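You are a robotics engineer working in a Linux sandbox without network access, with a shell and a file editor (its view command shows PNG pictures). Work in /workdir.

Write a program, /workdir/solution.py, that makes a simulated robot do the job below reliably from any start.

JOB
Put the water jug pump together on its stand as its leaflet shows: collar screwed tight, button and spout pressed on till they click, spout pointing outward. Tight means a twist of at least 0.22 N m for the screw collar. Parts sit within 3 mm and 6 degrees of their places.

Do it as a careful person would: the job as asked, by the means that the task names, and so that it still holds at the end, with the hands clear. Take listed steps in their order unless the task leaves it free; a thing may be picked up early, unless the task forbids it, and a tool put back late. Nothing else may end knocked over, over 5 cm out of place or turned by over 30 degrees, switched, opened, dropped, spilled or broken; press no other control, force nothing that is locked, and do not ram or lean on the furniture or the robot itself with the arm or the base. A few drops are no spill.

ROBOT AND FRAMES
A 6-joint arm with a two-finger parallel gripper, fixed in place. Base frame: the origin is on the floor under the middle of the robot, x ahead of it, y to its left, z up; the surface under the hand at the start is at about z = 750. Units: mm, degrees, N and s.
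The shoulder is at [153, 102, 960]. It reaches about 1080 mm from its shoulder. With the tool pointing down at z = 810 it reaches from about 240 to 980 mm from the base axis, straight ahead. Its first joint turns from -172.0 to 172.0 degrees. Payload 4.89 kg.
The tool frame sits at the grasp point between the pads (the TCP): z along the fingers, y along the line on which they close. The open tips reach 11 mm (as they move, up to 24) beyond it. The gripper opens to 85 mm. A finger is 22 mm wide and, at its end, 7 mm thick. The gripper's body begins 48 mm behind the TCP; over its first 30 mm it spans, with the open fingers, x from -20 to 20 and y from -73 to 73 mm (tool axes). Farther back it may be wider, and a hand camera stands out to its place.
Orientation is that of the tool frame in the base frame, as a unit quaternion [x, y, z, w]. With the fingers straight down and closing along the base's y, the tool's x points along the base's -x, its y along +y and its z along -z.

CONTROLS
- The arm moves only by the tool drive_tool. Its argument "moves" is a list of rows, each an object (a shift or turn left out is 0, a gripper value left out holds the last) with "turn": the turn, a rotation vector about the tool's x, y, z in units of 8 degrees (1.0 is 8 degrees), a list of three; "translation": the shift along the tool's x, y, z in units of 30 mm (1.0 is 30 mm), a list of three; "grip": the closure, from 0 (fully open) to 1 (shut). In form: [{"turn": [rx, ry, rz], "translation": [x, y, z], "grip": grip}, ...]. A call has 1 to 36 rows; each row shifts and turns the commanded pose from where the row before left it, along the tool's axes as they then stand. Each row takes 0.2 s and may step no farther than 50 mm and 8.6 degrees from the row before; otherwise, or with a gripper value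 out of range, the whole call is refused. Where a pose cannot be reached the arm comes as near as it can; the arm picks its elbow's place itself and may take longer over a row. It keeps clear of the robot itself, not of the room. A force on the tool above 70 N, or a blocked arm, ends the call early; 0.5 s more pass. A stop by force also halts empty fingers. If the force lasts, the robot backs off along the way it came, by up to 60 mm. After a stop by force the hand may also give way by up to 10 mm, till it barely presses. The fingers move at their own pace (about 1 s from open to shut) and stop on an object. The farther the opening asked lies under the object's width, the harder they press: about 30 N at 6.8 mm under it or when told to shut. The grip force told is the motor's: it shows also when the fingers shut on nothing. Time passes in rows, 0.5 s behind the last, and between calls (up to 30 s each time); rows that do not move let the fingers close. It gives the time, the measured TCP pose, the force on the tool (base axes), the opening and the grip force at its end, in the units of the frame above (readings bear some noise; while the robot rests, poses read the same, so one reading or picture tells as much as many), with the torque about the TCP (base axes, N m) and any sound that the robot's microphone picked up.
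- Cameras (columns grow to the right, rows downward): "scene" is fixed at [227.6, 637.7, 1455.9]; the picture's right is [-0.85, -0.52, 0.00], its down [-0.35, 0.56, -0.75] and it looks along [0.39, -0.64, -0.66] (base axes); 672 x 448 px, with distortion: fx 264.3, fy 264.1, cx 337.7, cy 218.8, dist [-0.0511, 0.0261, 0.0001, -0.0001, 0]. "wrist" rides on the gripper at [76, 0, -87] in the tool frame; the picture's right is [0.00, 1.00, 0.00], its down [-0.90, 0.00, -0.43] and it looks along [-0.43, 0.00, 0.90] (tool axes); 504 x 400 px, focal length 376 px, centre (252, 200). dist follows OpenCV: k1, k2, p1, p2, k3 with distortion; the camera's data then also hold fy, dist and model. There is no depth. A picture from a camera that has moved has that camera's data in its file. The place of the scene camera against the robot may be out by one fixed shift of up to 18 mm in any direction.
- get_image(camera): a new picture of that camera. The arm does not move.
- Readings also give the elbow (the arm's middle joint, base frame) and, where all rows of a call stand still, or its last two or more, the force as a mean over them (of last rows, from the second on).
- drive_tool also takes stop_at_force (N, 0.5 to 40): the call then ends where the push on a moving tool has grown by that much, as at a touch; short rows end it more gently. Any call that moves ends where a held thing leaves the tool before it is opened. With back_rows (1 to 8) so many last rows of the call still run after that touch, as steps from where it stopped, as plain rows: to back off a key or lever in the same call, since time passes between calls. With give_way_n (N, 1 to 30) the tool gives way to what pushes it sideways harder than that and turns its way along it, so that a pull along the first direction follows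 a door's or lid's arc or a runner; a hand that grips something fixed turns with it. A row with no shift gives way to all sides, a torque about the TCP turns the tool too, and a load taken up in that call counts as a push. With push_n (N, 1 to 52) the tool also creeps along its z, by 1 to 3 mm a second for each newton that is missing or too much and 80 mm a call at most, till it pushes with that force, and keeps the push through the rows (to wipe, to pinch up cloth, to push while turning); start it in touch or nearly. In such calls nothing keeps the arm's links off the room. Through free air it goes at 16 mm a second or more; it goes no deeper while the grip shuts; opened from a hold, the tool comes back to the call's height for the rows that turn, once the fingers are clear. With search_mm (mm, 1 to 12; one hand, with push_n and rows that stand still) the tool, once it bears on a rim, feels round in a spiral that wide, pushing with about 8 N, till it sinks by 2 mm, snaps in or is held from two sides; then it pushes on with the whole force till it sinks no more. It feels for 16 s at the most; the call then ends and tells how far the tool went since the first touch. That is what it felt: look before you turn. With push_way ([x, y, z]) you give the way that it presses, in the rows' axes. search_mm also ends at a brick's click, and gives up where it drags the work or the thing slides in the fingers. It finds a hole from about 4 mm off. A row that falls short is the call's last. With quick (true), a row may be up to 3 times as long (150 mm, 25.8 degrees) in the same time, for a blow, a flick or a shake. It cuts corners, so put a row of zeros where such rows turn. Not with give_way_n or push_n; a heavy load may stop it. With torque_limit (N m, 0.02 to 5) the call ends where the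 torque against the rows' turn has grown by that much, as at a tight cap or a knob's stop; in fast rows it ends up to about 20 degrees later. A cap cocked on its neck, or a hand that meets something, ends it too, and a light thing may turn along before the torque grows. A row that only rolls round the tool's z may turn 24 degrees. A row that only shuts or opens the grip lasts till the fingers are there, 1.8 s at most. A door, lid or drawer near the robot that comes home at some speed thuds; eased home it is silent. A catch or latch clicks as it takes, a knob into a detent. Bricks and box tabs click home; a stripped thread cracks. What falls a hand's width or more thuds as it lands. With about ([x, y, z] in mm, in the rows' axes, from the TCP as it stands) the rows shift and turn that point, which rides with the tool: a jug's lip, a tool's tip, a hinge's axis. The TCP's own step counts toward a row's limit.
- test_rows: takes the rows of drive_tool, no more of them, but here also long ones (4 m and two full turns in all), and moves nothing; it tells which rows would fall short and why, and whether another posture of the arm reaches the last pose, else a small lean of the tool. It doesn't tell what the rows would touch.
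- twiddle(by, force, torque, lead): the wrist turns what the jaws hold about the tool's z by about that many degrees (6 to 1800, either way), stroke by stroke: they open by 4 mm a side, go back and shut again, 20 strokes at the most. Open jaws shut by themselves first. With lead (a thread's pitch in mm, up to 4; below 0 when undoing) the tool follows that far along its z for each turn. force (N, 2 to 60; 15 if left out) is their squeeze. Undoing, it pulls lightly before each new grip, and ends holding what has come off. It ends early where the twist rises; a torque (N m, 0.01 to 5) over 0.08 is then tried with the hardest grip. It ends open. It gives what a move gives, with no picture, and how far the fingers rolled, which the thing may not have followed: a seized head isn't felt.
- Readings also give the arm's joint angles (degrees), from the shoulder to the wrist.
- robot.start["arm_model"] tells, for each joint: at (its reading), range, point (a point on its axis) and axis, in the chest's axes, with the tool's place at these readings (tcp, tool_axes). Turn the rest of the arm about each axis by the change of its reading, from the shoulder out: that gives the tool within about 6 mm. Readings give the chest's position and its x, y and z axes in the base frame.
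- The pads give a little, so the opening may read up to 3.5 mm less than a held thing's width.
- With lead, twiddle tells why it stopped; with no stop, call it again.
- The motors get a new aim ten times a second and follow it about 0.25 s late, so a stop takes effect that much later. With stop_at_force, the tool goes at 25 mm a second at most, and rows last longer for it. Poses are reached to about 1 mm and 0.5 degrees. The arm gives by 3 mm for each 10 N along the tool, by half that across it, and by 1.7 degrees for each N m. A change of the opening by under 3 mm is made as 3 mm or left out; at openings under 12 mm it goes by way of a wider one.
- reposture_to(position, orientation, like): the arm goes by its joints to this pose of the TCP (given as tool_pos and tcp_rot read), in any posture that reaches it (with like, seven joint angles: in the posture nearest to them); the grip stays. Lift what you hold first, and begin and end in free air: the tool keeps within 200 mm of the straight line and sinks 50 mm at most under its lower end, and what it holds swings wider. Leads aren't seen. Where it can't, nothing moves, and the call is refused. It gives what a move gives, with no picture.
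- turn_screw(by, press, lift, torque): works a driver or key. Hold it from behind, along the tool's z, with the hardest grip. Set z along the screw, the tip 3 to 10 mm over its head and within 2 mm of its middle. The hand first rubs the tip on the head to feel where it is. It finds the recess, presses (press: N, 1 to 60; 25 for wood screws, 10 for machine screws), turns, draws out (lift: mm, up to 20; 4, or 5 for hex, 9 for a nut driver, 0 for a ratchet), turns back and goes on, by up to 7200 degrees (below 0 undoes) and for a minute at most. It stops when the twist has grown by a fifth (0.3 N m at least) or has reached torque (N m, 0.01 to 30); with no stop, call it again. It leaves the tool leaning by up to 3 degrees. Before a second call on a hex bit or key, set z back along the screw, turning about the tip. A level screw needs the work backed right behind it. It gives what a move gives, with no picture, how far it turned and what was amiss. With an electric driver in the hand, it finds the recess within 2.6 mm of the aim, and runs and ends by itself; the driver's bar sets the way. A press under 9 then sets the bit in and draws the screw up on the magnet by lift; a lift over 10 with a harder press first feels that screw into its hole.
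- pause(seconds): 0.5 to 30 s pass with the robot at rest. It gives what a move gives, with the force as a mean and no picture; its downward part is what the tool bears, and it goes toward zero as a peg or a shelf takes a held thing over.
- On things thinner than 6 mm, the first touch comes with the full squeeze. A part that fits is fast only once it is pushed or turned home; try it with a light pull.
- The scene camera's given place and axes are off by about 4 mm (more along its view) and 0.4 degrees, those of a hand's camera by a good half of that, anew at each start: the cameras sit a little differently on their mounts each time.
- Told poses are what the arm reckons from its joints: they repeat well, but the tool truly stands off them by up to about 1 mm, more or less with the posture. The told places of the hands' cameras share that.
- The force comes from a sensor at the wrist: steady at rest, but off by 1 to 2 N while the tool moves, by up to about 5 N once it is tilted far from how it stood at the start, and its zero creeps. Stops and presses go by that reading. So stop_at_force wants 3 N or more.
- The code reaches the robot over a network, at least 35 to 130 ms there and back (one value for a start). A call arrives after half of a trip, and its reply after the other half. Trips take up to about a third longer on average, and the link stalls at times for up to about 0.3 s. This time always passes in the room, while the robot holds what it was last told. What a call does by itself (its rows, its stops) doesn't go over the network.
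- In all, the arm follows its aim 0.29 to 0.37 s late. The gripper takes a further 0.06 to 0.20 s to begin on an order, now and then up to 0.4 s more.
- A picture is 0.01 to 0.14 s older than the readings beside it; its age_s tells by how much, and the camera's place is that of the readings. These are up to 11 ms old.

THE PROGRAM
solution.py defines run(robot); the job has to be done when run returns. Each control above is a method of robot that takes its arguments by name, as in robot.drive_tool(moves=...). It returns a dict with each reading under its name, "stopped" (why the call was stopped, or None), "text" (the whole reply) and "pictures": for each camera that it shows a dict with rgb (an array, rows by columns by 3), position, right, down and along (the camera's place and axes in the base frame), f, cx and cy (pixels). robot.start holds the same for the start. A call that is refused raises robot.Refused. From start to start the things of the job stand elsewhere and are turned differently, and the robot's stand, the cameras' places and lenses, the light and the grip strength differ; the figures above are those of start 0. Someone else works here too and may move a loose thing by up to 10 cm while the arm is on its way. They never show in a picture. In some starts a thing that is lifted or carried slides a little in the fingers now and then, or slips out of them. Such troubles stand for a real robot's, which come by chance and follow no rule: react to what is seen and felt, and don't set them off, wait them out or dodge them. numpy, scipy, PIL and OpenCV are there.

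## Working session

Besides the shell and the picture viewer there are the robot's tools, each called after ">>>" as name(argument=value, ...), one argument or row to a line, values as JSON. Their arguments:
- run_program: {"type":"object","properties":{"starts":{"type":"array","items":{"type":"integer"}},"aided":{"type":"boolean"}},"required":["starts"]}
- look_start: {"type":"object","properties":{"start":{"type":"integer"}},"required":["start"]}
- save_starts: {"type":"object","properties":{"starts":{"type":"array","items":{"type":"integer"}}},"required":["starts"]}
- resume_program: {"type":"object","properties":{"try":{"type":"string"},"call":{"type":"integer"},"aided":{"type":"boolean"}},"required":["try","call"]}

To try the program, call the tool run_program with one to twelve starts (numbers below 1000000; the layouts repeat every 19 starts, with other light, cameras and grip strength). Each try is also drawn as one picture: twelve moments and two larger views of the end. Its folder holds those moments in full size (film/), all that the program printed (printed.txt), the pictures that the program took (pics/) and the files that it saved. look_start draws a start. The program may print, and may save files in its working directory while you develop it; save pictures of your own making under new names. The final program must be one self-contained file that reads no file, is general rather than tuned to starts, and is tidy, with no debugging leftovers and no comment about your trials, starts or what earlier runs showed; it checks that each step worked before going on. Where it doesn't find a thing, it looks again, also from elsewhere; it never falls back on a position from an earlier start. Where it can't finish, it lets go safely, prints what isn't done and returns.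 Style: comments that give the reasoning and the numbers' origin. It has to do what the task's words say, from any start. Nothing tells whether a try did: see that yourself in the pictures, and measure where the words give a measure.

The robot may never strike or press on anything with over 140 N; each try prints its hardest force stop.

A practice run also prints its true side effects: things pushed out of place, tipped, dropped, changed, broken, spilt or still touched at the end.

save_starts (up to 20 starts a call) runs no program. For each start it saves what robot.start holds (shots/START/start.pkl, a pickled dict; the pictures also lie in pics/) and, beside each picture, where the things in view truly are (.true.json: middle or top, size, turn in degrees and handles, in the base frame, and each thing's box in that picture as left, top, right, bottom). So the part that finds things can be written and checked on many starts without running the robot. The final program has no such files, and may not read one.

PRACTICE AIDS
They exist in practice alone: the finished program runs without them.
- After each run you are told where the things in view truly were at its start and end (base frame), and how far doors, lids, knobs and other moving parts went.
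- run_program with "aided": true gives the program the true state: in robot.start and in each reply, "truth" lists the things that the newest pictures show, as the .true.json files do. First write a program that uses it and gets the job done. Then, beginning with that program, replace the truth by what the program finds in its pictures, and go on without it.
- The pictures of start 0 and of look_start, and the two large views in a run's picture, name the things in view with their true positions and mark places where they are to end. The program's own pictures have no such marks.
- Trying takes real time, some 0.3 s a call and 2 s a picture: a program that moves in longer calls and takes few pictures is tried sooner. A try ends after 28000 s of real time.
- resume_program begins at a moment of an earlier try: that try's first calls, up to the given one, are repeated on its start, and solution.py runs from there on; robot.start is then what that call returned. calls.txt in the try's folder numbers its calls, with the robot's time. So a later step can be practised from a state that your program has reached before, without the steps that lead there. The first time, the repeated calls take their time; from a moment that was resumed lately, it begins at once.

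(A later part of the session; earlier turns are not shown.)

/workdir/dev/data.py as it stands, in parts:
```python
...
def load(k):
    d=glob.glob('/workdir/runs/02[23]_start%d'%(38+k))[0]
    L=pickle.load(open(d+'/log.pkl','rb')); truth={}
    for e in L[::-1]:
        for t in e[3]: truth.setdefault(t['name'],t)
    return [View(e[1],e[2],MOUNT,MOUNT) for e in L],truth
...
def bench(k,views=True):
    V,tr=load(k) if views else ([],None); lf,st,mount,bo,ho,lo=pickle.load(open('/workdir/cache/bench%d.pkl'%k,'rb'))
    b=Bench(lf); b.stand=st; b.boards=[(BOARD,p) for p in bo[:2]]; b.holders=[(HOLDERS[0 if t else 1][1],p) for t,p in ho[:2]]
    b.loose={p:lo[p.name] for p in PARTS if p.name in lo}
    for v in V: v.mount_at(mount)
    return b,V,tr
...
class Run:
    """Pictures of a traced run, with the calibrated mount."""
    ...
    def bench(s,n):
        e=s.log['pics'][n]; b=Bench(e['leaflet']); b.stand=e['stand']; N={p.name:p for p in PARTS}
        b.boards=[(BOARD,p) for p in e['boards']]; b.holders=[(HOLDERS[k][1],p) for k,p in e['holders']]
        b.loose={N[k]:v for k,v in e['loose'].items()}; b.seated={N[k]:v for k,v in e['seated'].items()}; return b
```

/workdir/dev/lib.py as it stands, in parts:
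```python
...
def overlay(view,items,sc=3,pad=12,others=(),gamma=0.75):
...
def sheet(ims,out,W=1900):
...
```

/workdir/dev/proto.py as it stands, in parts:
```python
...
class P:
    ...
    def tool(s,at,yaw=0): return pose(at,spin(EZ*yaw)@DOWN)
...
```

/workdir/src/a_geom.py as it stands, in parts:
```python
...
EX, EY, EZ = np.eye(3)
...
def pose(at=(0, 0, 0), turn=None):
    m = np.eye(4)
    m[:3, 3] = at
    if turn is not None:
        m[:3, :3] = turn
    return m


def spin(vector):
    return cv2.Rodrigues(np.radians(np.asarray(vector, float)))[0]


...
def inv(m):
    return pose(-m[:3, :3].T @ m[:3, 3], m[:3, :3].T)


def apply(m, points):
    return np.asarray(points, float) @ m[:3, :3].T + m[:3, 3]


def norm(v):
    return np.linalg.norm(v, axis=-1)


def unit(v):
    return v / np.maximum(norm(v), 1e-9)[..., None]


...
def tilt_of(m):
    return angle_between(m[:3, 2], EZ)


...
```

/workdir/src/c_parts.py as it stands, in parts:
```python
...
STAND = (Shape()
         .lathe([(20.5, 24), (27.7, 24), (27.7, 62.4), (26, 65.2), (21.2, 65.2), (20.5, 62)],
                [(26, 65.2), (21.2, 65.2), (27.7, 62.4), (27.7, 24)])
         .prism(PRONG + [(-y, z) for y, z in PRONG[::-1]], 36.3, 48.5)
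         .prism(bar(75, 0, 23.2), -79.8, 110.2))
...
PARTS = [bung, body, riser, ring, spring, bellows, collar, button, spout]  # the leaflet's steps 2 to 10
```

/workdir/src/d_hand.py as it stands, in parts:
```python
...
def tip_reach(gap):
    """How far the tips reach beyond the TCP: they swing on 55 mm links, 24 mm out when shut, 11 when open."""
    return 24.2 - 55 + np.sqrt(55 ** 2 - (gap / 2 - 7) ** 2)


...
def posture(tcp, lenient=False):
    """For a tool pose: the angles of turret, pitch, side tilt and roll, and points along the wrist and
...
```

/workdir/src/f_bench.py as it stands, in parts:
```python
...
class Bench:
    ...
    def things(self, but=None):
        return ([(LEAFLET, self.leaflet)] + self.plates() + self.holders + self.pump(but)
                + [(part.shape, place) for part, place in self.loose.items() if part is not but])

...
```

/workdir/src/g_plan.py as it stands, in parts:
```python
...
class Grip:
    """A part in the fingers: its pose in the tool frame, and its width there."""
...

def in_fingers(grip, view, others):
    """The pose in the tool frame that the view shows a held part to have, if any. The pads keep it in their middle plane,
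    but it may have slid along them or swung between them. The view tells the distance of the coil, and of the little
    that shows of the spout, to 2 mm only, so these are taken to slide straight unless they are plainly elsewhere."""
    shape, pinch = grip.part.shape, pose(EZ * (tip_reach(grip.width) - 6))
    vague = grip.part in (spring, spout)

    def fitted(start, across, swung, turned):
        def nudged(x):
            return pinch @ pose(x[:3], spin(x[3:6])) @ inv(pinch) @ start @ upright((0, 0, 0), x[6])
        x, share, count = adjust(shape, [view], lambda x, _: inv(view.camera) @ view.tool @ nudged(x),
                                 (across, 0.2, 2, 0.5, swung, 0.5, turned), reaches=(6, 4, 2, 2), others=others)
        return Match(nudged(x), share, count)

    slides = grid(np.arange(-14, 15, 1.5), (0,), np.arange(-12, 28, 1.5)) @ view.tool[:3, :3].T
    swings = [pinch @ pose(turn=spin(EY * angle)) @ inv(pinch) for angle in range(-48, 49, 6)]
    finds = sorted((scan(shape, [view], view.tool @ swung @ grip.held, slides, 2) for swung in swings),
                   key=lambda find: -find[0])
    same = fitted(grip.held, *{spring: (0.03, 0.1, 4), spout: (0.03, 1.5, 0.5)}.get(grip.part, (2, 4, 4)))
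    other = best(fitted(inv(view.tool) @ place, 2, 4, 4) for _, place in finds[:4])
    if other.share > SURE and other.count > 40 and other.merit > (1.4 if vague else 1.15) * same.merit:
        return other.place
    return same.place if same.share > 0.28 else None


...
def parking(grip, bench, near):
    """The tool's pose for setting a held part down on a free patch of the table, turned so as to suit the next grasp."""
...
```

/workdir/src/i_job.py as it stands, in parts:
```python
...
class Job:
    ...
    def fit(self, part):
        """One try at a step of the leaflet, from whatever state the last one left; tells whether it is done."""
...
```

```bash
cd /workdir; sed -n '/> fit pump bellows/,$p' runs/036_start113/trace.txt | cut -c1-170 | head -12; echo ...; sed -n '/^ 356 107/,$p' runs/036_start113/trace.txt | cut -c1-170 | head -32; echo 102; sed -n '/> fit pump spout/,$p' runs/036_start102/trace.txt | cut -c1-170 | head -10; echo 107; sed -n '/^ 512 112/,$p' runs/036_start107/trace.txt | cut -c1-170 | head -14; echo 108; sed -n '/> fit riser/,$p' runs/036_start108/trace.txt | cut -c1-170 | grep -v "drive 4" | head -14; echo 106; sed -n '/^ 202  58/,$p' runs/036_start106/trace.txt | grep -v "drive 4" | cut -c1-170 | head -22
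cat > /tmp/a.py <<'EOF'
exec(open('/workdir/dev/data.py').read())
N={p.name:p for p in PARTS}; ims=[]
for run,ns in (('036_start113',(62,73,74)),('035_start96',(97,98)),('036_start102',(97,98)),('036_start107',(117,118)),('035_start103',(54,)),('036_start101',(90,102))):
    R=Run(run)
    for n in ns:
        b=R.bench(n); v=R(n); h=R.log['pics'][n]['held']; load=[(N[h[0]].shape,v.tool@h[1])] if h else []
        ims.append(cv2.resize(overlay(v,load+[(STAND,b.stand)],sc=1,pad=500),(504,400)))
sheet(ims,'/workdir/pics/a.png',W=2020)
EOF
OMP_NUM_THREADS=1 python3 /tmp/a.py
```

```text
 193  57   83 > fit pump bellows
 199  59   84   locate pump bellows [727.9 -76.1 772.5] t68.9 y24 ERR [-1.2  0.5  2. ] tilt 69/68
 207  60   84   take pump bellows gap 40.0 force 33 slant 60 pose [-11.  -1. -16. -25.]
 209  61   85   in_fingers [ 0.6 -0.   0.1] [-0.2  1.   0.4] 0.72 ERR [-1.   1.   1.6] tilt 69/69
 213  62   85   in_fingers [-0.3  0.   0.3] [-0.1 -0.5  0.1] 0.64 ERR [-2.9  0.3 -0.1] tilt 1/1
 213  62   85   ! follow_stand  Trouble('the stand is not in sight')
 216  63   85   follow_stand  gone 1.5
 216  63   85   line_up pump bellows True False
 220  64   86   in_fingers [ 0.  0. -0.] [-0.  0.  0.] 0.63 ERR [-1.5 -1.9  0.4] tilt 0/0
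 220  64   86   ! follow_stand  Trouble('the stand is not in sight')
 223  65   86   follow_stand  gone 1.2
 223  65   86   line_up pump bellows True False
...
 356 107  101   line_up pump bellows True False
 360 108  102   in_fingers [0.  0.1 0. ] [-0.1  0.1  0. ] 0.62 ERR [-1.  -2.3  0.1] tilt 0/0
 360 108  102   ! follow_stand  Trouble('the stand is not in sight')
 363 109  102   line_up pump bellows True False
 367 110  102   in_fingers [ 0.  -0.1 -0. ] [0.1 0.  0. ] 0.60 ERR [-0.7 -2.   0.6] tilt 0/0
 369 111  102   in_fingers [ 0. -0. -0.] [ 0.   0.1 -0. ] 0.60 ERR [-0.6 -2.  -0.5] tilt 0/0
 369 111  103   ! follow_stand  Trouble('the stand is not in sight')
 372 112  103   line_up pump bellows False False
 373 112  103   insert pump bellows False at [ 12.5 -66.4 276.9] t60.3 y131
 373 112  103   > set_down 
 373 112  104   ! set_down  Trouble('no free way')
 373 112  104 ! fit pump bellows Trouble('no free way')
 373 112  104 > fit pump bellows
 374 113  104   in_fingers [ 0.1  0.1 -0.1] [-0.   0.1 -0. ] 0.67 ERR [-1.1  0.3  1.9] tilt 61/60
 377 114  104   in_fingers [-0.1 -0.   0.1] [ 0.  -0.3 -0.1] 0.61 ERR [-0.7 -2.6 -0.1] tilt 0/0
 377 114  105   ! follow_stand  Trouble('the stand is not in sight')
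 380 115  105   line_up pump bellows True False
 384 116  105   in_fingers [0. 0. 0.] [-0.1  0.   0. ] 0.63 ERR [-1.1 -2.1  0.3] tilt 0/0
 384 116  105   ! follow_stand  Trouble('the stand is not in sight')
 387 117  105   line_up pump bellows True False
 391 118  106   in_fingers [ 0. -0.  0.] [ 0. -0. -0.] 0.61 ERR [-0.2 -2.   0.4] tilt 0/0
 391 118  106   follow_stand  gone 1.0
 393 119  106   in_fingers [ 0.1  0.  -0. ] [ 0.   0.2 -0.1] 0.60 ERR [-0.2 -1.9  0.2] tilt 0/0
 393 119  106   ! follow_stand  Trouble('the stand is not in sight')
 396 120  106   line_up pump bellows False False
 400 121  107   in_fingers [-0.  0.  0.] [-0.1 -0.1  0.1] 0.61 ERR [-1.5 -1.9 -0.2] tilt 0/0
 400 121  107   ! follow_stand  Trouble('the stand is not in sight')
 403 122  107   line_up pump bellows True False
 407 123  107   in_fingers [ 0. -0.  0.] [ 0.1  0.1 -0.1] 0.60 ERR [-0.1 -2.2  0.5] tilt 0/0
 407 123  108   ! follow_stand  Trouble('the stand is not in sight')
 410 124  108   line_up pump bellows True False
 414 125  108   in_fingers [-0.1 -0.   0. ] [ 0.  -0.1 -0. ] 0.62 ERR [-0.3 -2.2  0.5] tilt 0/0
102
 390  91   65 > fit pump spout
 396  93   67   find pump spout 0.44 [934.5 172.  758.1] t1.8 y-37
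 396  93   67   locate pump spout [934.8 172.2 767. ] t2.1 y-40 ERR [0.3 0.9 0.7] tilt 2/2
 403  94   68   take pump spout gap 10.4 force 25 slant 10 pose [ 4.  6. -5. 44.]
 407  96   69   in_fingers [ 0.1 -0.2 -0.2] [0.1 1.1 0.1] 0.72 ERR [0.1 0.5 0.2] tilt 1/0
 410  97   69   in_fingers [-0.   0.1 -0.3] [ 0.1 -0.4 -0.1] 0.82 ERR [0.3 0.6 0.7] tilt 0/1
 412  98   69   in_fingers None
 412  98   69   insert pump spout False at [64.2  0.9 87.6] t0.2 y-0
 412  98   69   > set_down 
 417  98   71     drive 4 False tcp [605.2 179.  807.6] F [0.1, -0.3, 0.9] T [0.04, -0.07, 0.01] gap 10.4/24.2 stopped in row 17: the force on the tool changed by as much
107
 512 112   92   inspect pump spout None loose [65.2  0.8 74. ] t0.0 y-0ERR [-13.9  10.5  96.9] tilt 0/91
 512 112   92 fit pump spout False
 512 112   92 > fit pump spout
 516 114   94   locate pump spout [650.2 -47.3 784.3] t89.4 y-49 ERR [ 0.4 -2.   7.9] tilt 89/91
 523 115   94   take pump spout gap 10.4 force 34 slant 45 pose [-43.  10.  45. -82.]
 525 116   95   in_fingers [-12.6  -0.2   9.9] [ 0.8  5.1 -0.9] 0.44 ERR [12.5  9.5  5.2] tilt 86/92
 528 117   95   in_fingers [-11.9  -0.1  27.5] [ 0.2  5.5 -0.2] 0.36 ERR [ -1.7  -2.7 -50.9] tilt 5/10
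 528 117   95   follow_stand  gone 1.7
 528 117   95   line_up pump spout True False
 532 118   95   in_fingers None
 532 118   95   insert pump spout False at [ 65.6   0.4 180.8] t0.3 y0
 532 118   95   > set_down 
 540 118   96   set_down  
 540 118   96 fit pump spout False
108
 126  37   48 > fit riser tube
 131  39   49   locate riser tube [576.7 493.  750. ] t0.2 y0 ERR [-0.3  0.1  0. ] tilt 0/0
 139  40   51   take riser tube gap 11.8 force 26 slant 0 pose [33.  0. -0.  4.]
 141  41   51   in_fingers [-10.2  -0.1  17.8] [ 0.2  4.9 -0. ] 0.61 ERR [  8.1   4.9 -18.1] tilt 5/0
 145  42   51   in_fingers [ 0.1 -0.4 -0.4] [ 0.5 -0.1  0. ] 0.58 ERR [ 11.8   0.1 -15.9] tilt 1/5
 147  43   51   in_fingers [ 0.1 -0.  -0.1] [ 0.   0.1 -0. ] 0.59 ERR [ 11.5  -0.6 -16.2] tilt 0/5
 178  44   52   in_fingers [ 0.2  0.  -0.4] [-0.   0.3 -0. ] 0.59 ERR [ 11.9  -0.6 -16.2] tilt 1/4
 180  45   52   in_fingers [ 0.1 -0.  -0. ] [0.  0.1 0. ] 0.62 ERR [ 11.3  -0.4 -15.7] tilt 0/5
 206  45   52   insert riser tube False at [ 1.4  0.4 62.5] t0.1 y55
 206  45   52   > set_down 
 212  45   62   set_down  
 212  45   62 fit riser tube False
 212  45   62 > fit riser tube
 221  47   63   locate riser tube [476.  107.4 750.7] t0.6 y-0 ERR [ 0.3 -0.5  0.7] tilt 1/0
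106
 202  58   67   ! take pump spring Trouble('the pump spring is no longer where it was')
 202  58   67 ! fit pump spring Trouble('the pump spring is no longer where it was')
 202  58   67 > fit pump spring
 209  60   68   find pump spring 0.30 [668.  234.  762.7] t22.6 y-72
 214  62   72   find pump spring 0.43 [680.2 210.7 769.6] t20.8 y-51
 219  64   73   find pump spring 0.36 [671.9 200.1 761.1] t20.6 y-50
 219  64   74   find pump spring 0.37 [671.6 200.6 761.7] t20.2 y172
 219  64   74   locate pump spring [671.6 200.6 761.7] t20.2 y172 ERR [ 5.  -6.4  2.2] tilt 20/0
 226  65   74   take pump spring gap 29.0 force 29 slant 0 pose [ 15.   8. -19.  67.]
 228  66   75   in_fingers [3.5 0.  7. ] [ 0.7 23.6  2. ] 0.37 ERR [ 4.1 -5.8 -6.7] tilt 3/0
 232  67   75   in_fingers [ 0.   0.  -0.4] [0.7 0.  1.5] 0.38 ERR [ 6.7 -1.7 -5.5] tilt 0/3
 234  68   75   in_fingers [0.  0.1 0.3] [-0.2 -0.   0.6] 0.39 ERR [ 7.  -1.5 -5.7] tilt 1/3
 265  69   76   in_fingers [ 0.  -0.1 -0.2] [0.6 0.  0.6] 0.38 ERR [ 7.8 -1.  -5.9] tilt 1/3
 267  70   76   in_fingers [-0.   0.1  0.4] [ 0.1 -0.   0.9] 0.37 ERR [ 7.  -0.8 -6.4] tilt 0/3
 293  70   76   insert pump spring False at [ 1.9 -0.3 89. ] t0.4 y-48
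 293  70   76   > set_down 
 299  70   77   set_down  
 299  70   77 fit pump spring False
 299  70   77 > fit pump spring
 308  72   78   locate pump spring [ 436.8 -376.9  751.2] t0.0 y-134 ERR [-0.2  0.1  1.6] tilt 0/0
 316  73   79   take pump spring gap 29.0 force 30 slant 0 pose [-60.  -0.   0.   0.]
 318  74   79   in_fingers [-0.  0. -1.] [ 0.1 -0.   1.4] 0.48 ERR [-0.5  0.4  2.5] tilt 0/0
```

View /workdir/pics/a.png

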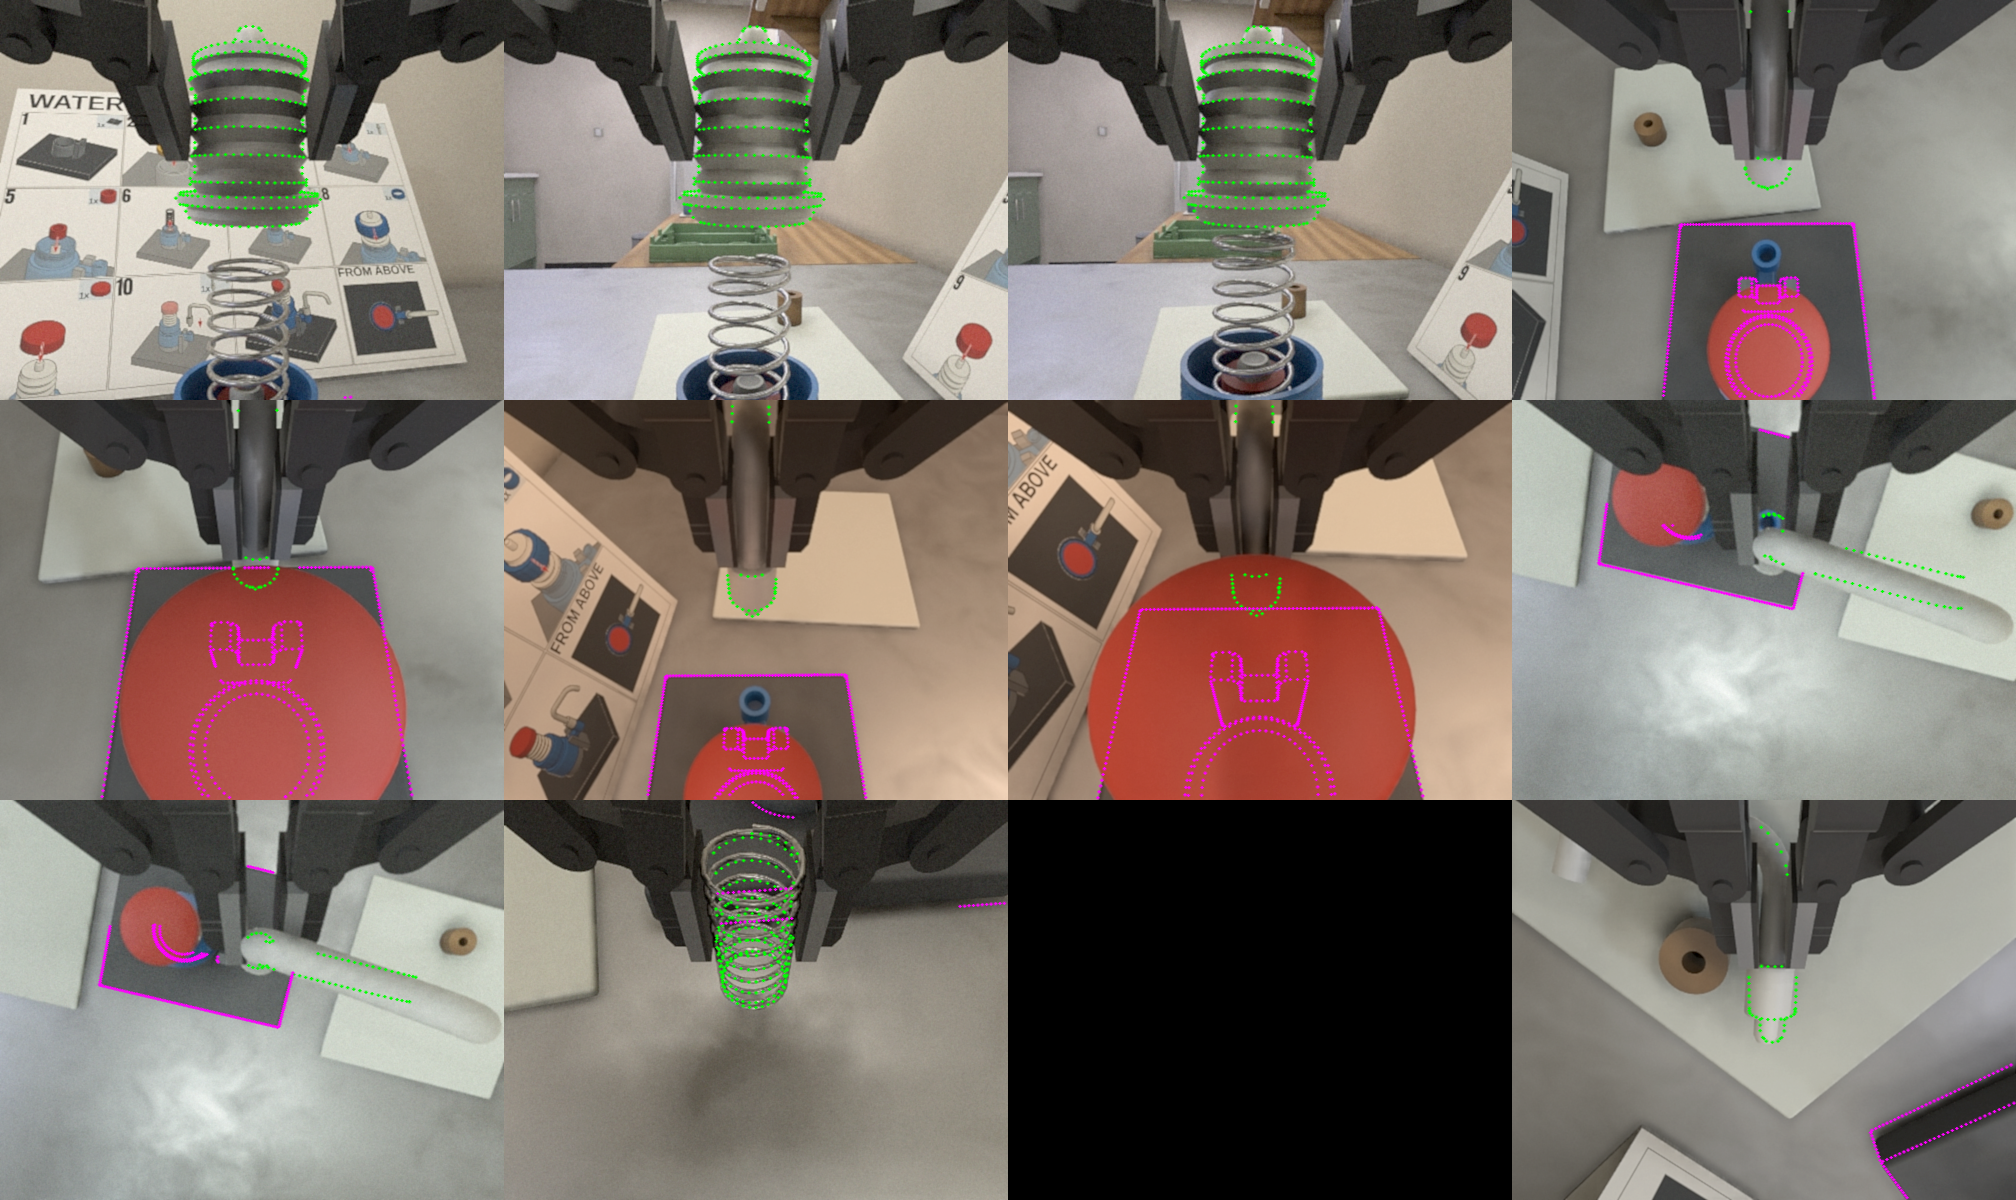

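```bash
cd /workdir && cat > dev/t_slide.py <<'EOF'
exec(open('/workdir/dev/data.py').read())
import re
N={p.name:p for p in PARTS}; cases=[]
for d in sorted(glob.glob('/workdir/runs/03[3-9]_*')+glob.glob('/workdir/runs/04*')):
    run=os.path.basename(d)
    if not os.path.exists(d+'/log.pkl'): continue
    R=Run(run)
    for m in re.finditer(r'^ *\d+ +(\d+) +\d+ +in_fingers (None|\[([^\]]*)\] \[([^\]]*)\] (\S+) ERR \[([^\]]*)\])',open(d+'/trace.txt').read(),re.M):
        n=int(m[1]); e=R.log['pics'][n]; p=N[e['held'][0]]; v=R(n); t=e['truth'].get(p.name)
        T=v.tool@e['held'][1]
        c=apply(T,p.shape.middle)
        pre=(t['centre']-c)@v.tool[:3,:3]
        cases.append((run,n,p.name,pre))
        sh=None if m[2]=='None' else np.array(m[3].split(),float)
        if sh is None or norm(sh)>4 or norm(pre)>5:
            print(run,n,p.name,'true shift',pre,'tilt %.0f/%d'%(tilt_of(T),t['tilt']),'| found',sh,m[4],m[5],'ERR',m[6])
print(len(cases)); pickle.dump(cases,open('/workdir/cache/held.pkl','wb'))
EOF
OMP_NUM_THREADS=1 python3 dev/t_slide.py | cut -c1-200
```

```text
033_start64 101 pump spout true shift [-0.63 -0.29  1.33] tilt 0/0 | found None None None ERR None
033_start80 37 riser tube true shift [-0.64 -0.21 -0.19] tilt 0/0 | found [-6.8  0.3 12.8] -0.4  1.5 -0.  0.49 ERR   6.   -1.4 -13. 
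033_start80 38 riser tube true shift [  5.92  -0.72 -12.96] tilt 0/2 | found [  7.   -0.1 -14.1]  0.4 -1.3  0.  0.75 ERR -0.6  1.1  1.1
033_start81 65 pump spring true shift [-0.7  -0.6   9.46] tilt 0/1 | found [-0.   0.  -1.4] -0.1 -0.1  0.2 0.44 ERR -0.5  0.7 10.8
033_start81 66 pump spring true shift [-1.22 -0.75 11.22] tilt 0/1 | found [-0.  -0.1 -0.3] -0.  -0.  -0.8 0.44 ERR -1.   0.8 11.6
033_start81 67 pump spring true shift [-0.73  0.22 11.3 ] tilt 0/0 | found [-0.   0.   0.2]  0.1 -0.1 -0.2 0.47 ERR -0.8 -0.1 11.1
033_start81 68 pump spring true shift [-0.78  0.12 11.22] tilt 0/0 | found [-0.   0.   0.1]  0.2 -0.1  0.4 0.48 ERR -0.8  0.  11.1
034_start88 56 pump spring true shift [ 0.13  1.07 -0.31] tilt 0/1 | found [-13.5  -0.2  12.5]  0.3 12.3  0.8 0.39 ERR  13.2  -3.5 -12.8
034_start88 57 pump spring true shift [ 13.72   1.43 -13.07] tilt 0/12 | found [ 0.  -0.2 -0.1] 0.1 0.  0.1 0.36 ERR 15.7 -4.1 -9.7
034_start88 58 pump spring true shift [ 13.08   1.06 -13.12] tilt 0/12 | found [ 1.   0.  -3.7] -0.4 -6.   0.2 0.47 ERR 13.5 -3.2 -6.6
034_start88 59 pump spring true shift [12.16  1.73 -9.26] tilt 0/6 | found [ 0.  -0.1  0.1] -0.2  0.   0.1 0.46 ERR 12.7 -3.9 -7.9
034_start88 60 pump spring true shift [12.41  1.05 -9.55] tilt 0/6 | found [ 0.  -0.1  0.1] -0.3  0.   0.5 0.45 ERR 13.  -3.2 -8.2
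034_start88 61 pump spring true shift [12.39  1.82 -9.39] tilt 0/5 | found [0.  0.2 0.3]  0.1  0.  -0.4 0.38 ERR 12.9 -3.8 -8.3
034_start88 62 pump spring true shift [12.49  0.84 -9.11] tilt 0/5 | found [ 0.   0.1 -0. ]  0.2  0.  -0.6 0.36 ERR 13.1 -2.9 -7.7
034_start91 67 pump bellows true shift [-0.12  0.47 -6.26] tilt 0/1 | found [ 0.1 -0.  -7.1] -0.  0.  0. 0.70 ERR -0.3 -0.5  0.9
034_start92 75 screw collar true shift [-0.05 -0.41 -7.06] tilt 0/1 | found [ 0.4 -0.1 -7.9] -0.1  0.5  0.  0.80 ERR -0.3  0.4  0.8
034_start94 76 pump bellows true shift [-14.     0.32   0.81] tilt 85/96 | found [-15.   -0.   -7.7] -0.  42.  -0.1 0.48 ERR  1.7 -0.3  8.4
034_start94 77 pump bellows true shift [ 1.53 -0.68  8.05] tilt 0/139 | found [-0.5 -0.   0.5] 0.  0.1 0.1 0.47 ERR 7.  0.7 3.6
034_start94 78 pump bellows true shift [1.97 0.41 7.99] tilt 0/139 | found [-0.3  0.   0.1]  0.  -0.3 -0.  0.53 ERR  7.3 -0.3  3.6
034_start94 79 pump bellows true shift [ 2.37 -0.01  7.91] tilt 0/139 | found [ 0.  -0.1 -0. ] -0.  0.  0. 0.53 ERR 7.4 0.  3.5
034_start94 80 pump bellows true shift [2.08 0.14 8.51] tilt 0/139 | found [ 0.2 -0.  -0.1] 0.1 0.  0.1 0.53 ERR  7.7 -0.1  4.3
035_start102 60 pump spring true shift [  1.51  -0.03 -10.66] tilt 0/0 | found [ 0.   0.  -1.6] -0.1  0.  -0.2 0.38 ERR  0.3  1.5 -9.1
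035_start102 61 pump spring true shift [ 1.35 -0.41 -9.91] tilt 0/0 | found [-0.  -0.1 -0. ]  0.1 -0.  -0.4 0.29 ERR  1.2  0.6 -9.9
035_start102 62 pump spring true shift [ 1.29 -0.33 -9.27] tilt 0/1 | found [ 5.   0.  10.9]   0.2 -24.9  -0.3 0.40 ERR  -3.5  -0.7 -20.2
035_start102 63 pump spring true shift [ -3.5   -0.48 -20.59] tilt 0/25 | found [0.  0.1 0.3] 0.2 0.  0.1 0.42 ERR -11.5   3.2 -17.5
035_start102 64 pump spring true shift [ -3.38  -0.24 -20.78] tilt 0/25 | found [0. 0. 0.] 0.2 0.  0.  0.41 ERR -11.4   3.1 -17.4
035_start103 54 pump spring true shift [ 0.62  1.21 -2.48] tilt 0/0 | found None None None ERR None
035_start87 53 pump spring true shift [ 1.2   0.06 -0.85] tilt 0/0 | found [ 0.8  0.  -4.2] -0.1 -0.5  1.4 0.53 ERR 0.2 0.4 3.4
035_start96 62 pump bellows true shift [ 0.85 -0.37 -3.23] tilt 0/0 | found [ 0.1 -0.  -4.2] -0.2  0.5  0.  0.70 ERR 0.7 0.3 0.9
035_start96 98 pump spout true shift [-0.36 -1.39  0.37] tilt 0/1 | found [-12.8   0.4  42.8] -0.3 28.8 -0.9 0.31 ERR  -0.3 -13.3 -42.2
035_start96 99 pump spout true shift [ 13.93  -1.86 -42.53] tilt 0/30 | found None None None ERR None
036_start102 98 pump spout true shift [0.94 0.09 1.71] tilt 0/2 | found None None None ERR None
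036_start106 66 pump spring true shift [ 7.73  0.11 -1.74] tilt 21/0 | found [3.5 0.  7. ]  0.7 23.6  2.  0.37 ERR  4.1 -5.8 -6.7
036_start106 67 pump spring true shift [ 4.18  0.7  -8.22] tilt 0/3 | found [ 0.   0.  -0.4] 0.7 0.  1.5 0.38 ERR  6.7 -1.7 -5.5
036_start106 68 pump spring true shift [ 4.32  0.58 -7.76] tilt 0/3 | found [0.  0.1 0.3] -0.2 -0.   0.6 0.39 ERR  7.  -1.5 -5.7
036_start106 69 pump spring true shift [ 4.87 -0.34 -8.77] tilt 1/3 | found [ 0.  -0.1 -0.2] 0.6 0.  0.6 0.38 ERR  7.8 -1.  -5.9
036_start106 70 pump spring true shift [ 3.8  -0.16 -8.36] tilt 0/3 | found [-0.   0.1  0.4]  0.1 -0.   0.9 0.37 ERR  7.  -0.8 -6.4
036_start107 74 pump spring true shift [ 2.9   0.43 -1.38] tilt 0/0 | found [ 3.4  0.2 -2.8] -0.6  0.   1.1 0.42 ERR -0.5 -0.2  1.4
036_start107 116 pump spout true shift [2.01 1.31 2.17] tilt 91/92 | found [-12.6  -0.2   9.9]  0.8  5.1 -0.9 0.44 ERR 12.5  9.5  5.2
036_start107 117 pump spout true shift [ 18.88   1.84 -13.2 ] tilt 0/10 | found [-11.9  -0.1  27.5]  0.2  5.5 -0.2 0.36 ERR  -1.7  -2.7 -50.9
036_start107 118 pump spout true shift [ 30.09   2.46 -41.15] tilt 0/6 | found None None None ERR None
036_start108 41 riser tube true shift [-0.77 -0.54 -0.21] tilt 0/0 | found [-10.2  -0.1  17.8]  0.2  4.9 -0.  0.61 ERR   8.1   4.9 -18.1
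036_start108 42 riser tube true shift [ 10.54  -0.73 -17.18] tilt 0/5 | found [ 0.1 -0.4 -0.4]  0.5 -0.1  0.  0.58 ERR  11.8   0.1 -15.9
036_start108 43 riser tube true shift [ 10.25   0.49 -17.22] tilt 0/5 | found [ 0.1 -0.  -0.1]  0.   0.1 -0.  0.59 ERR  11.5  -0.6 -16.2
036_start108 44 riser tube true shift [ 10.77   0.45 -17.53] tilt 0/4 | found [ 0.2  0.  -0.4] -0.   0.3 -0.  0.59 ERR  11.9  -0.6 -16.2
036_start108 45 riser tube true shift [  9.96   0.28 -16.6 ] tilt 0/5 | found [ 0.1 -0.  -0. ] 0.  0.1 0.  0.62 ERR  11.3  -0.4 -15.7
036_start112 57 pump spring true shift [-1.47 -0.28  2.16] tilt 0/0 | found [-4.3 -0.2 14.6] 0.3 0.3 0.5 0.46 ERR   2.9   0.2 -12.4
036_start112 58 pump spring true shift [  3.33  -0.27 -12.56] tilt 0/0 | found [  3.6   0.1 -12.7] -0.2 -0.6  0.9 0.53 ERR -0.2  0.4  0.1
1396
```

```bash
cd /workdir && cat > dev/t_held.py <<'EOF'
exec(open('/workdir/dev/data.py').read())
s=open('/workdir/src/g_plan.py').read(); i=s.index('def in_fingers'); j=s.index('    if other.share',i)
exec(s[i:j]+'    return same,other\n')
N={p.name:p for p in PARTS}; cases=pickle.load(open('/workdir/cache/held.pkl','rb')); half=int(sys.argv[1]); out=[]; runs={}
rng=np.random.default_rng(half)
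for k,(run,n,name,pre) in enumerate(cases):
    if k%2!=half or norm(pre)>3.5: continue
    if run not in runs: runs={run:Run(run)}
    R=runs[run]; e=R.log['pics'][n]; p=N[name]; v=R(n); b=R.bench(n); t=e['truth'][name]
    for mode in (0,1) if k%4<2 else (0,):
        held=e['held'][1]
        if mode:
            pinch=pose(EZ*(tip_reach(e['held'][2])-6)); g=v.tool[:3,:3].T@-EZ*[1,0,1]
            held=pose(-unit(g)*rng.uniform(4,12))@pinch@pose(turn=spin(EY*rng.normal()*6))@inv(pinch)@held
        same,other=in_fingers(Grip(p,held,e['held'][2]),v,b.things())
        er=lambda m: norm(apply(v.tool@m.place,p.shape.middle)-t['centre']) if m.place is not None else 99
        out.append((run,n,name,mode,same.share,same.count,same.merit,er(same),other.share,other.count,other.merit,er(other)))
pickle.dump(out,open('/workdir/cache/held%d.pkl'%half,'wb'))
EOF
export OMP_NUM_THREADS=1; time (python3 dev/t_held.py 0 & python3 dev/t_held.py 1; wait)
```

```text
real	2m30.001s
user	4m49.717s
sys	0m3.081s
```

```bash
cd /workdir && cat > /tmp/a.py <<'EOF'
import pickle,numpy as np
np.set_printoptions(precision=2,suppress=True,linewidth=200)
D=pickle.load(open('cache/held0.pkl','rb'))+pickle.load(open('cache/held1.pkl','rb'))
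for name in sorted({d[2] for d in D}):
    for mode in (0,1):
        A=np.array([d[4:] for d in D if d[2]==name and d[3]==mode]); ss,sc,sm,se,os_,oc,om,oe=A.T
        line='%-13s %d n=%3d same share %s cnt %s bad %2d | other right %3d |'%(name,mode,len(A),np.percentile(ss,[0,5,50]),np.percentile(sc,[0,5]),(se>4).sum(),(oe<4).sum())
        for ratio,floor in ((1.15,.36),(1.4,.36),(1.15,.5),(1.4,.5),(1.7,.5)):
            take=(os_>floor)&(oc>40)&(om>ratio*sm); none=~take&(ss<=0.28); err=np.where(take,oe,se)
            line+=' %2d/%d'%(((err>4)&~none).sum(),none.sum())
        print(line)
for d in D:
    if d[3]==0 and (d[4]<0.36 or d[10]>1.15*d[6] and d[11]>4): print(d[:3],np.array(d[4:]))
EOF
python3 /tmp/a.py
```

```text
neck bung     0 n=148 same share [0.7  0.76 0.85] cnt [94.   95.35] bad  0 | other right 148 |  0/0  0/0  0/0  0/0  0/0
neck bung     1 n= 74 same share [0.05 0.14 0.25] cnt [85.   86.65] bad 61 | other right  74 |  0/0  0/0  0/0  0/0  0/0
press button  0 n=136 same share [0.68 0.75 0.84] cnt [58. 69.] bad  0 | other right 131 |  0/0  0/0  0/0  0/0  0/0
press button  1 n= 67 same share [0.06 0.1  0.28] cnt [51. 59.] bad 61 | other right  66 |  1/0  1/0  1/0  1/0  2/0
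pump bellows  0 n=181 same share [0.27 0.58 0.67] cnt [177. 194.] bad  0 | other right 179 |  0/0  0/0  0/0  0/0  0/0
pump bellows  1 n= 88 same share [0.15 0.19 0.28] cnt [145.   151.35] bad 81 | other right  83 |  5/0  6/0  5/1  5/1  5/1
pump body     0 n=151 same share [0.56 0.64 0.74] cnt [208. 213.] bad  0 | other right 151 |  0/0  0/0  0/0  0/0  0/0
pump body     1 n= 79 same share [0.11 0.18 0.28] cnt [161.  185.8] bad 68 | other right  79 |  0/0  2/0  0/0  2/0  3/0
pump spout    0 n=162 same share [0.   0.53 0.79] cnt [ 0.   15.05] bad  1 | other right   9 |  3/2  3/2  2/2  2/2  2/2
pump spout    1 n= 79 same share [0.   0.08 0.27] cnt [0.  9.9] bad 60 | other right   4 | 32/29 31/29 24/37 23/37 23/37
pump spring   0 n=141 same share [0.25 0.32 0.48] cnt [232. 237.] bad  0 | other right  24 |  8/1  4/1  0/2  0/2  0/2
pump spring   1 n= 66 same share [0.17 0.22 0.29] cnt [212.   216.75] bad 66 | other right   6 | 51/9 52/9 36/28 37/28 37/28
riser tube    0 n=160 same share [0.46 0.58 0.76] cnt [31. 48.] bad  0 | other right 121 |  1/0  1/0  1/0  1/0  0/0
riser tube    1 n= 79 same share [0.12 0.22 0.49] cnt [27. 41.] bad 78 | other right  37 | 40/2 44/2 39/3 43/3 54/3
screw collar  0 n=137 same share [0.44 0.68 0.74] cnt [150. 153.] bad  0 | other right 136 |  0/0  0/0  0/0  0/0  0/0
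screw collar  1 n= 77 same share [0.21 0.25 0.35] cnt [137.  143.8] bad 68 | other right  76 |  1/0  1/0  1/0  1/0  1/0
valve ring    0 n=138 same share [0.62 0.65 0.74] cnt [44.   47.85] bad  0 | other right 137 |  0/0  0/0  0/0  0/0  0/0
valve ring    1 n= 67 same share [0.07 0.09 0.19] cnt [41.  42.3] bad 65 | other right  66 |  1/0  2/0  1/0  2/0  2/0
('033_start64', 101, 'pump spout') [ 0.    0.   -1.    1.5   0.64 11.    1.   15.68]
('033_start77', 128, 'pump spout') [ 0.71 28.    1.51  0.99  0.9  20.    1.84 17.09]
('033_start80', 89, 'pump spout') [ 0.62 25.    1.24  2.3   0.81 23.    1.7  10.46]
('034_start85', 75, 'pump bellows') [  0.27 256.     0.63   1.28   0.69 273.     2.89   2.  ]
('034_start86', 92, 'pump spout') [ 0.64 29.    1.35  2.93  0.89 26.    1.97 10.92]
('034_start86', 94, 'pump spout') [ 0.59 31.    1.24  2.63  0.74 27.    1.59 11.63]
('034_start88', 54, 'pump spring') [  0.37 247.     1.16   1.54   0.43 270.     1.48  12.91]
('034_start88', 56, 'pump spring') [  0.33 247.     0.92   0.89   0.39 278.     1.32  18.74]
('034_start93', 52, 'pump spring') [  0.38 240.     1.2    3.31   0.42 231.     1.4    6.01]
('035_start103', 54, 'pump spring') [  0.27 248.     0.64   1.7    0.3  265.     0.81   8.67]
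('035_start96', 54, 'pump spring') [  0.38 248.     1.2    1.2    0.41 283.     1.39  14.33]
('035_start98', 52, 'pump spring') [  0.36 236.     1.06   1.63   0.4  275.     1.37  28.07]
('035_start98', 54, 'pump spring') [  0.34 232.     1.     1.28   0.33 230.     0.93   1.02]
('036_start102', 54, 'pump spring') [  0.32 245.     0.88   2.81   0.36 244.     1.1    1.03]
('036_start107', 73, 'pump spring') [  0.29 242.     0.72   1.71   0.41 252.     1.34   3.58]
('036_start107', 116, 'pump spout') [ 0.29 63.    0.49  2.72  0.45 52.    0.98 16.54]
('036_start108', 41, 'riser tube') [ 0.47 50.    1.02  1.03  0.61 54.    1.52 20.38]
('036_start110', 103, 'pump spout') [ 0.66 20.    1.24  1.75  0.82 13.    1.44 10.84]
('036_start112', 57, 'pump spring') [  0.32 247.     0.9    3.01   0.46 268.     1.64  12.74]
('036_start113', 53, 'pump spring') [  0.33 242.     0.94   0.63   0.3  277.     0.81  17.03]
('033_start77', 103, 'pump spout') [ 0.71 27.    1.52  1.02  0.88 20.    1.8  15.45]
('033_start77', 116, 'pump spout') [ 0.68 27.    1.43  0.76  0.88 20.    1.79 16.84]
('033_start77', 129, 'pump spout') [ 0.67 27.    1.4   1.15  0.93 19.    1.88 15.65]
('033_start77', 142, 'pump spout') [ 0.64 29.    1.33  1.17  0.75 24.    1.56 15.21]
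('034_start85', 83, 'pump bellows') [  0.28 219.     0.64   1.94   0.7  243.     2.88   1.96]
('034_start86', 91, 'pump spout') [ 0.68 31.    1.48  1.76  0.83 27.    1.83 11.67]
('034_start86', 93, 'pump spout') [ 0.61 29.    1.27  2.14  0.82 27.    1.81 11.12]
('034_start88', 55, 'pump spring') [  0.32 244.     0.88   0.94   0.38 287.     1.28  15.59]
('034_start91', 58, 'pump spring') [  0.31 245.     0.81   1.78   0.41 262.     1.38  14.01]
('035_start96', 62, 'pump bellows') [  0.36 198.     1.01   3.97   0.7  186.     2.65   1.22]
('035_start96', 98, 'pump spout') [ 0.    0.   -1.    1.48  0.51 50.    1.18 44.26]
('035_start98', 53, 'pump spring') [  0.32 234.     0.86   1.31   0.39 233.     1.21   1.2 ]
('036_start101', 102, 'pump spout') [ 0.31 48.    0.51  4.06  0.3  61.    0.52 29.71]
('036_start102', 98, 'pump spout') [ 0.    0.   -1.    1.96  0.52 22.    0.93 41.46]
('036_start107', 74, 'pump spring') [  0.25 254.     0.54   3.49   0.42 245.     1.39   1.49]
```

```bash
cd /workdir && cat > /tmp/a.py <<'EOF'
exec(open('/workdir/dev/data.py').read())
N={p.name:p for p in PARTS}
for run,ns in (('036_start113',(62,64,66,67,69,73,74,76,110,111,118,119)),('035_start101',(58,60,76))):
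    R=Run(run)
    for n in ns:
        b=R.bench(n); v=R(n); h=R.log['pics'][n]['held']; load=[(N[h[0]].shape,v.tool@h[1])] if h else []
        out=[]
        for sh in ((0,0,0),(30,0,0),(0,30,0),(-20,-20,0)):
            st=pose(sh)@b.stand; o=[]
            for part in b.seated:
                if part not in (body,spring): continue
                oth=[(p.shape,st@T) for p,T in b.seated.items() if p is not part]
                t=fit(part.shape,[v],st@b.seated[part],(1,1,.5,.3,.3,.3),reaches=(4,2,2),others=oth+load)
                t2=fit(part.shape,[v],st@b.seated[part],(2,2,2,.3,.3,.3),reaches=(8,4,2,2),others=oth+load)
                o.append('%s %.2f %.2f/%d %.1f'%(part.name[5:8],t.share,t2.share,t2.count,norm((t2.place-st@b.seated[part])[:2,3])))
            out.append(' '.join(o))
        print(n,' | '.join(out))
R=Run('036_start113'); b=R.bench(77); h=R.log['pics'][77]['held']; g=Grip(bellows,h[1],h[2]); v=R(77)
tcp=parking(g,b,v.tool); print(posture(v.tool,True)[0],v.tool[:3,3],posture(tcp)[0],tcp[:3,3])
EOF
OMP_NUM_THREADS=1 python3 /tmp/a.py;  sed -n '/^ 414 125/,$p' runs/036_start113/trace.txt | cut -c1-170 | head -24
```

```text
62 bod 0.43 0.69/71 0.8 spr 0.49 0.49/185 0.9 | bod 0.14 0.18/199 1.0 spr 0.22 0.22/198 1.3 | bod 0.06 0.15/66 1.4 spr 0.11 0.11/188 1.0 | bod 0.23 0.32/51 0.6 spr 0.09 0.12/165 0.9
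64 bod 0.33 0.76/80 1.4 spr 0.43 0.44/200 1.3 | bod 0.18 0.18/122 0.7 spr 0.04 0.09/206 1.7 | bod 0.26 0.27/161 0.9 spr 0.14 0.14/201 1.4 | bod 0.11 0.10/41 0.5 spr 0.09 0.11/152 1.1
66 bod 0.83 0.84/84 0.4 spr 0.58 0.58/198 0.7 | bod 0.11 0.15/91 0.6 spr 0.04 0.08/201 1.6 | bod 0.23 0.26/169 0.2 spr 0.22 0.23/202 0.8 | bod 0.08 0.12/53 1.4 spr 0.08 0.08/162 0.8
67 bod 0.38 0.80/133 0.7 spr 0.63 0.64/201 1.4 | bod 0.11 0.12/137 1.8 spr 0.05 0.06/198 0.7 | bod 0.20 0.21/206 1.6 spr 0.29 0.28/173 0.5 | bod 0.09 0.09/74 0.7 spr 0.12 0.16/184 1.7
69 bod 0.32 0.75/79 1.4 spr 0.45 0.48/199 1.6 | bod 0.17 0.18/119 0.1 spr 0.04 0.10/203 2.0 | bod 0.26 0.27/159 0.4 spr 0.17 0.18/201 2.1 | bod 0.09 0.16/45 0.7 spr 0.10 0.11/152 1.0
73 bod 0.55 0.83/79 1.2 spr 0.59 0.59/197 1.0 | bod 0.12 0.13/87 0.9 spr 0.05 0.09/199 1.7 | bod 0.24 0.26/165 0.6 spr 0.22 0.21/199 1.2 | bod 0.09 0.16/50 0.7 spr 0.10 0.12/165 1.2
74 bod 0.37 0.77/125 1.0 spr 0.62 0.62/201 1.0 | bod 0.11 0.15/134 0.8 spr 0.05 0.05/198 0.5 | bod 0.22 0.23/193 1.2 spr 0.27 0.28/181 0.6 | bod 0.11 0.11/71 1.3 spr 0.08 0.15/181 0.8
76 bod 0.31 0.76/84 1.4 spr 0.46 0.46/200 1.6 | bod 0.16 0.16/126 0.5 spr 0.03 0.10/205 2.1 | bod 0.25 0.26/163 0.7 spr 0.15 0.15/202 0.7 | bod 0.12 0.14/42 0.9 spr 0.10 0.12/153 1.0
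110 bod 0.77 0.82/84 0.8 spr 0.58 0.58/199 1.1 | bod 0.13 0.13/93 0.4 spr 0.04 0.04/200 1.3 | bod 0.24 0.25/168 0.6 spr 0.25 0.25/198 0.8 | bod 0.13 0.17/52 1.1 spr 0.08 0.13/166 0.4
111 bod 0.36 0.81/124 0.7 spr 0.63 0.63/204 1.0 | bod 0.14 0.13/136 0.9 spr 0.06 0.05/201 0.9 | bod 0.22 0.22/198 1.0 spr 0.22 0.21/182 0.5 | bod 0.09 0.09/69 0.1 spr 0.07 0.14/182 1.0
118 bod 0.72 0.81/84 0.9 spr 0.57 0.57/198 0.9 | bod 0.12 0.14/93 0.8 spr 0.03 0.08/201 1.4 | bod 0.24 0.24/169 0.8 spr 0.24 0.26/199 0.3 | bod 0.09 0.14/51 1.1 spr 0.07 0.14/166 1.2
119 bod 0.37 0.82/128 0.7 spr 0.63 0.63/202 0.9 | bod 0.12 0.15/136 0.3 spr 0.05 0.05/200 0.9 | bod 0.20 0.20/200 0.9 spr 0.24 0.25/177 0.4 | bod 0.07 0.13/73 1.1 spr 0.06 0.13/183 1.5
58 bod 0.78 0.79/84 0.7 | bod 0.08 0.11/173 0.6 | bod 0.06 0.06/90 1.3 | bod 0.22 0.21/49 0.4
60 bod 0.83 0.83/89 0.5 | bod 0.10 0.09/95 0.4 | bod 0.07 0.08/149 1.3 | bod 0.02 0.03/49 0.3
76 bod 0.77 0.78/83 0.3 | bod 0.11 0.14/179 0.5 | bod 0.04 0.10/87 1.0 | bod 0.21 0.22/47 0.1
[ -5.79  -0.05  -0.09 -15.14] [ 563.95   83.14 1056.15] [ 35.14  39.03 -24.45  26.35] [403.96 283.32 797.82]
 414 125  108   in_fingers [-0.1 -0.   0. ] [ 0.  -0.1 -0. ] 0.62 ERR [-0.3 -2.2  0.5] tilt 0/0
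 416 126  108   in_fingers [ 0.1 -0.  -0. ] [0.  0.2 0. ] 0.61 ERR [ 0.  -2.6  0.5] tilt 0/0
 416 126  109   ! follow_stand  Trouble('the stand is not in sight')
 419 127  109   line_up pump bellows False False
 423 128  109   in_fingers [-0. -0. -0.] [ 0.  -0.2 -0. ] 0.63 ERR [-0.7 -2.5 -0.2] tilt 0/0
 425 129  109   in_fingers [0.1 0.  0. ] [ 0.   0.2 -0. ] 0.62 ERR [-0.7 -2.8  0. ] tilt 0/0
 427 129  110   drive 4 False tcp [605.   68.  925.6] F [0.4, -0.4, -0.1] T [-0.02, 0.0, 0.09] gap 40.0/33.0 stopped in row 15: the force on the tool changed by as much  
 429 129  110   drive 4 False tcp [606.6  67.8 925.6] F [0.8, -0.4, 0.4] T [-0.07, 0.03, 0.12] gap 40.0/32.5 stopped in row 5: the force on the tool changed by as much a 
 431 129  110   drive 4 False tcp [604.3  68.3 925.5] F [0.8, 0.5, 0.2] T [-0.06, 0.03, 0.12] gap 40.0/32.6 stopped in row 6: the force on the tool changed by as much a [
 433 129  110   drive 4 False tcp [605.8  69.3 924.8] F [0.7, -0.7, 0.2] T [-0.03, 0.03, 0.11] gap 40.0/32.8 stopped in row 6: the force on the tool changed by as much a 
 436 129  110   drive 4 False tcp [605.2  68.8 884.1] F [0.8, -0.5, 0.9] T [-0.04, 0.01, 0.08] gap 40.0/32.9 stopped in row 14: the force on the tool changed by as much  
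 436 129  110   insert pump bellows True at [ 0.4  0.5 95.2] t0.3 y-168
 444 131  110   inspect pump bellows 1.0 [-0.3  0.7 95. ] t0.0 y-168 ERR [-0.  -0.4  0.9] tilt 0/0
 444 131  110 fit pump bellows True
 444 131  110 > fit screw collar
 451 133  112   locate screw collar [ 606.6 -210.4  757.2] t1.2 y0 ERR [-0.1  0.6 -0.8] tilt 1/0
 459 134  112   take screw collar gap 58.9 force 34 slant 0 pose [-34.   0.  -0. -13.]
 461 135  112   in_fingers [ 0.5  0.  -1.4] [-0.1  0.2  0. ] 0.69 ERR [-0.3  0.3  0.5] tilt 0/0
 465 136  112   in_fingers [ 0.2  0.  -0.4] [-0.   0.3  0. ] 0.72 ERR [-0.9  0.7  1.5] tilt 0/0
 467 137  113   in_fingers [ 0.2  0.  -0.2] [-0.1  1.   0. ] 0.66 ERR [-1.1  0.1  1.6] tilt 1/1
 470 137  113   drive 4 False tcp [608.5  89.7 869.1] F [0.1, -0.2, -0.1] T [0.06, 0.11, 0.03] gap 58.9/33.4 stopped in row 7: the force on the tool changed by as much a 
 470 137  113   insert screw collar True at [ 0.4  1.9 96.3] t0.1 y107
 478 139  113   inspect screw collar 6.9 [ 0.1  1.1 93.9] t0.0 y107 ERR [-0.5  0.2 -0.2] tilt 0/0
 478 139  113   > screw 
```

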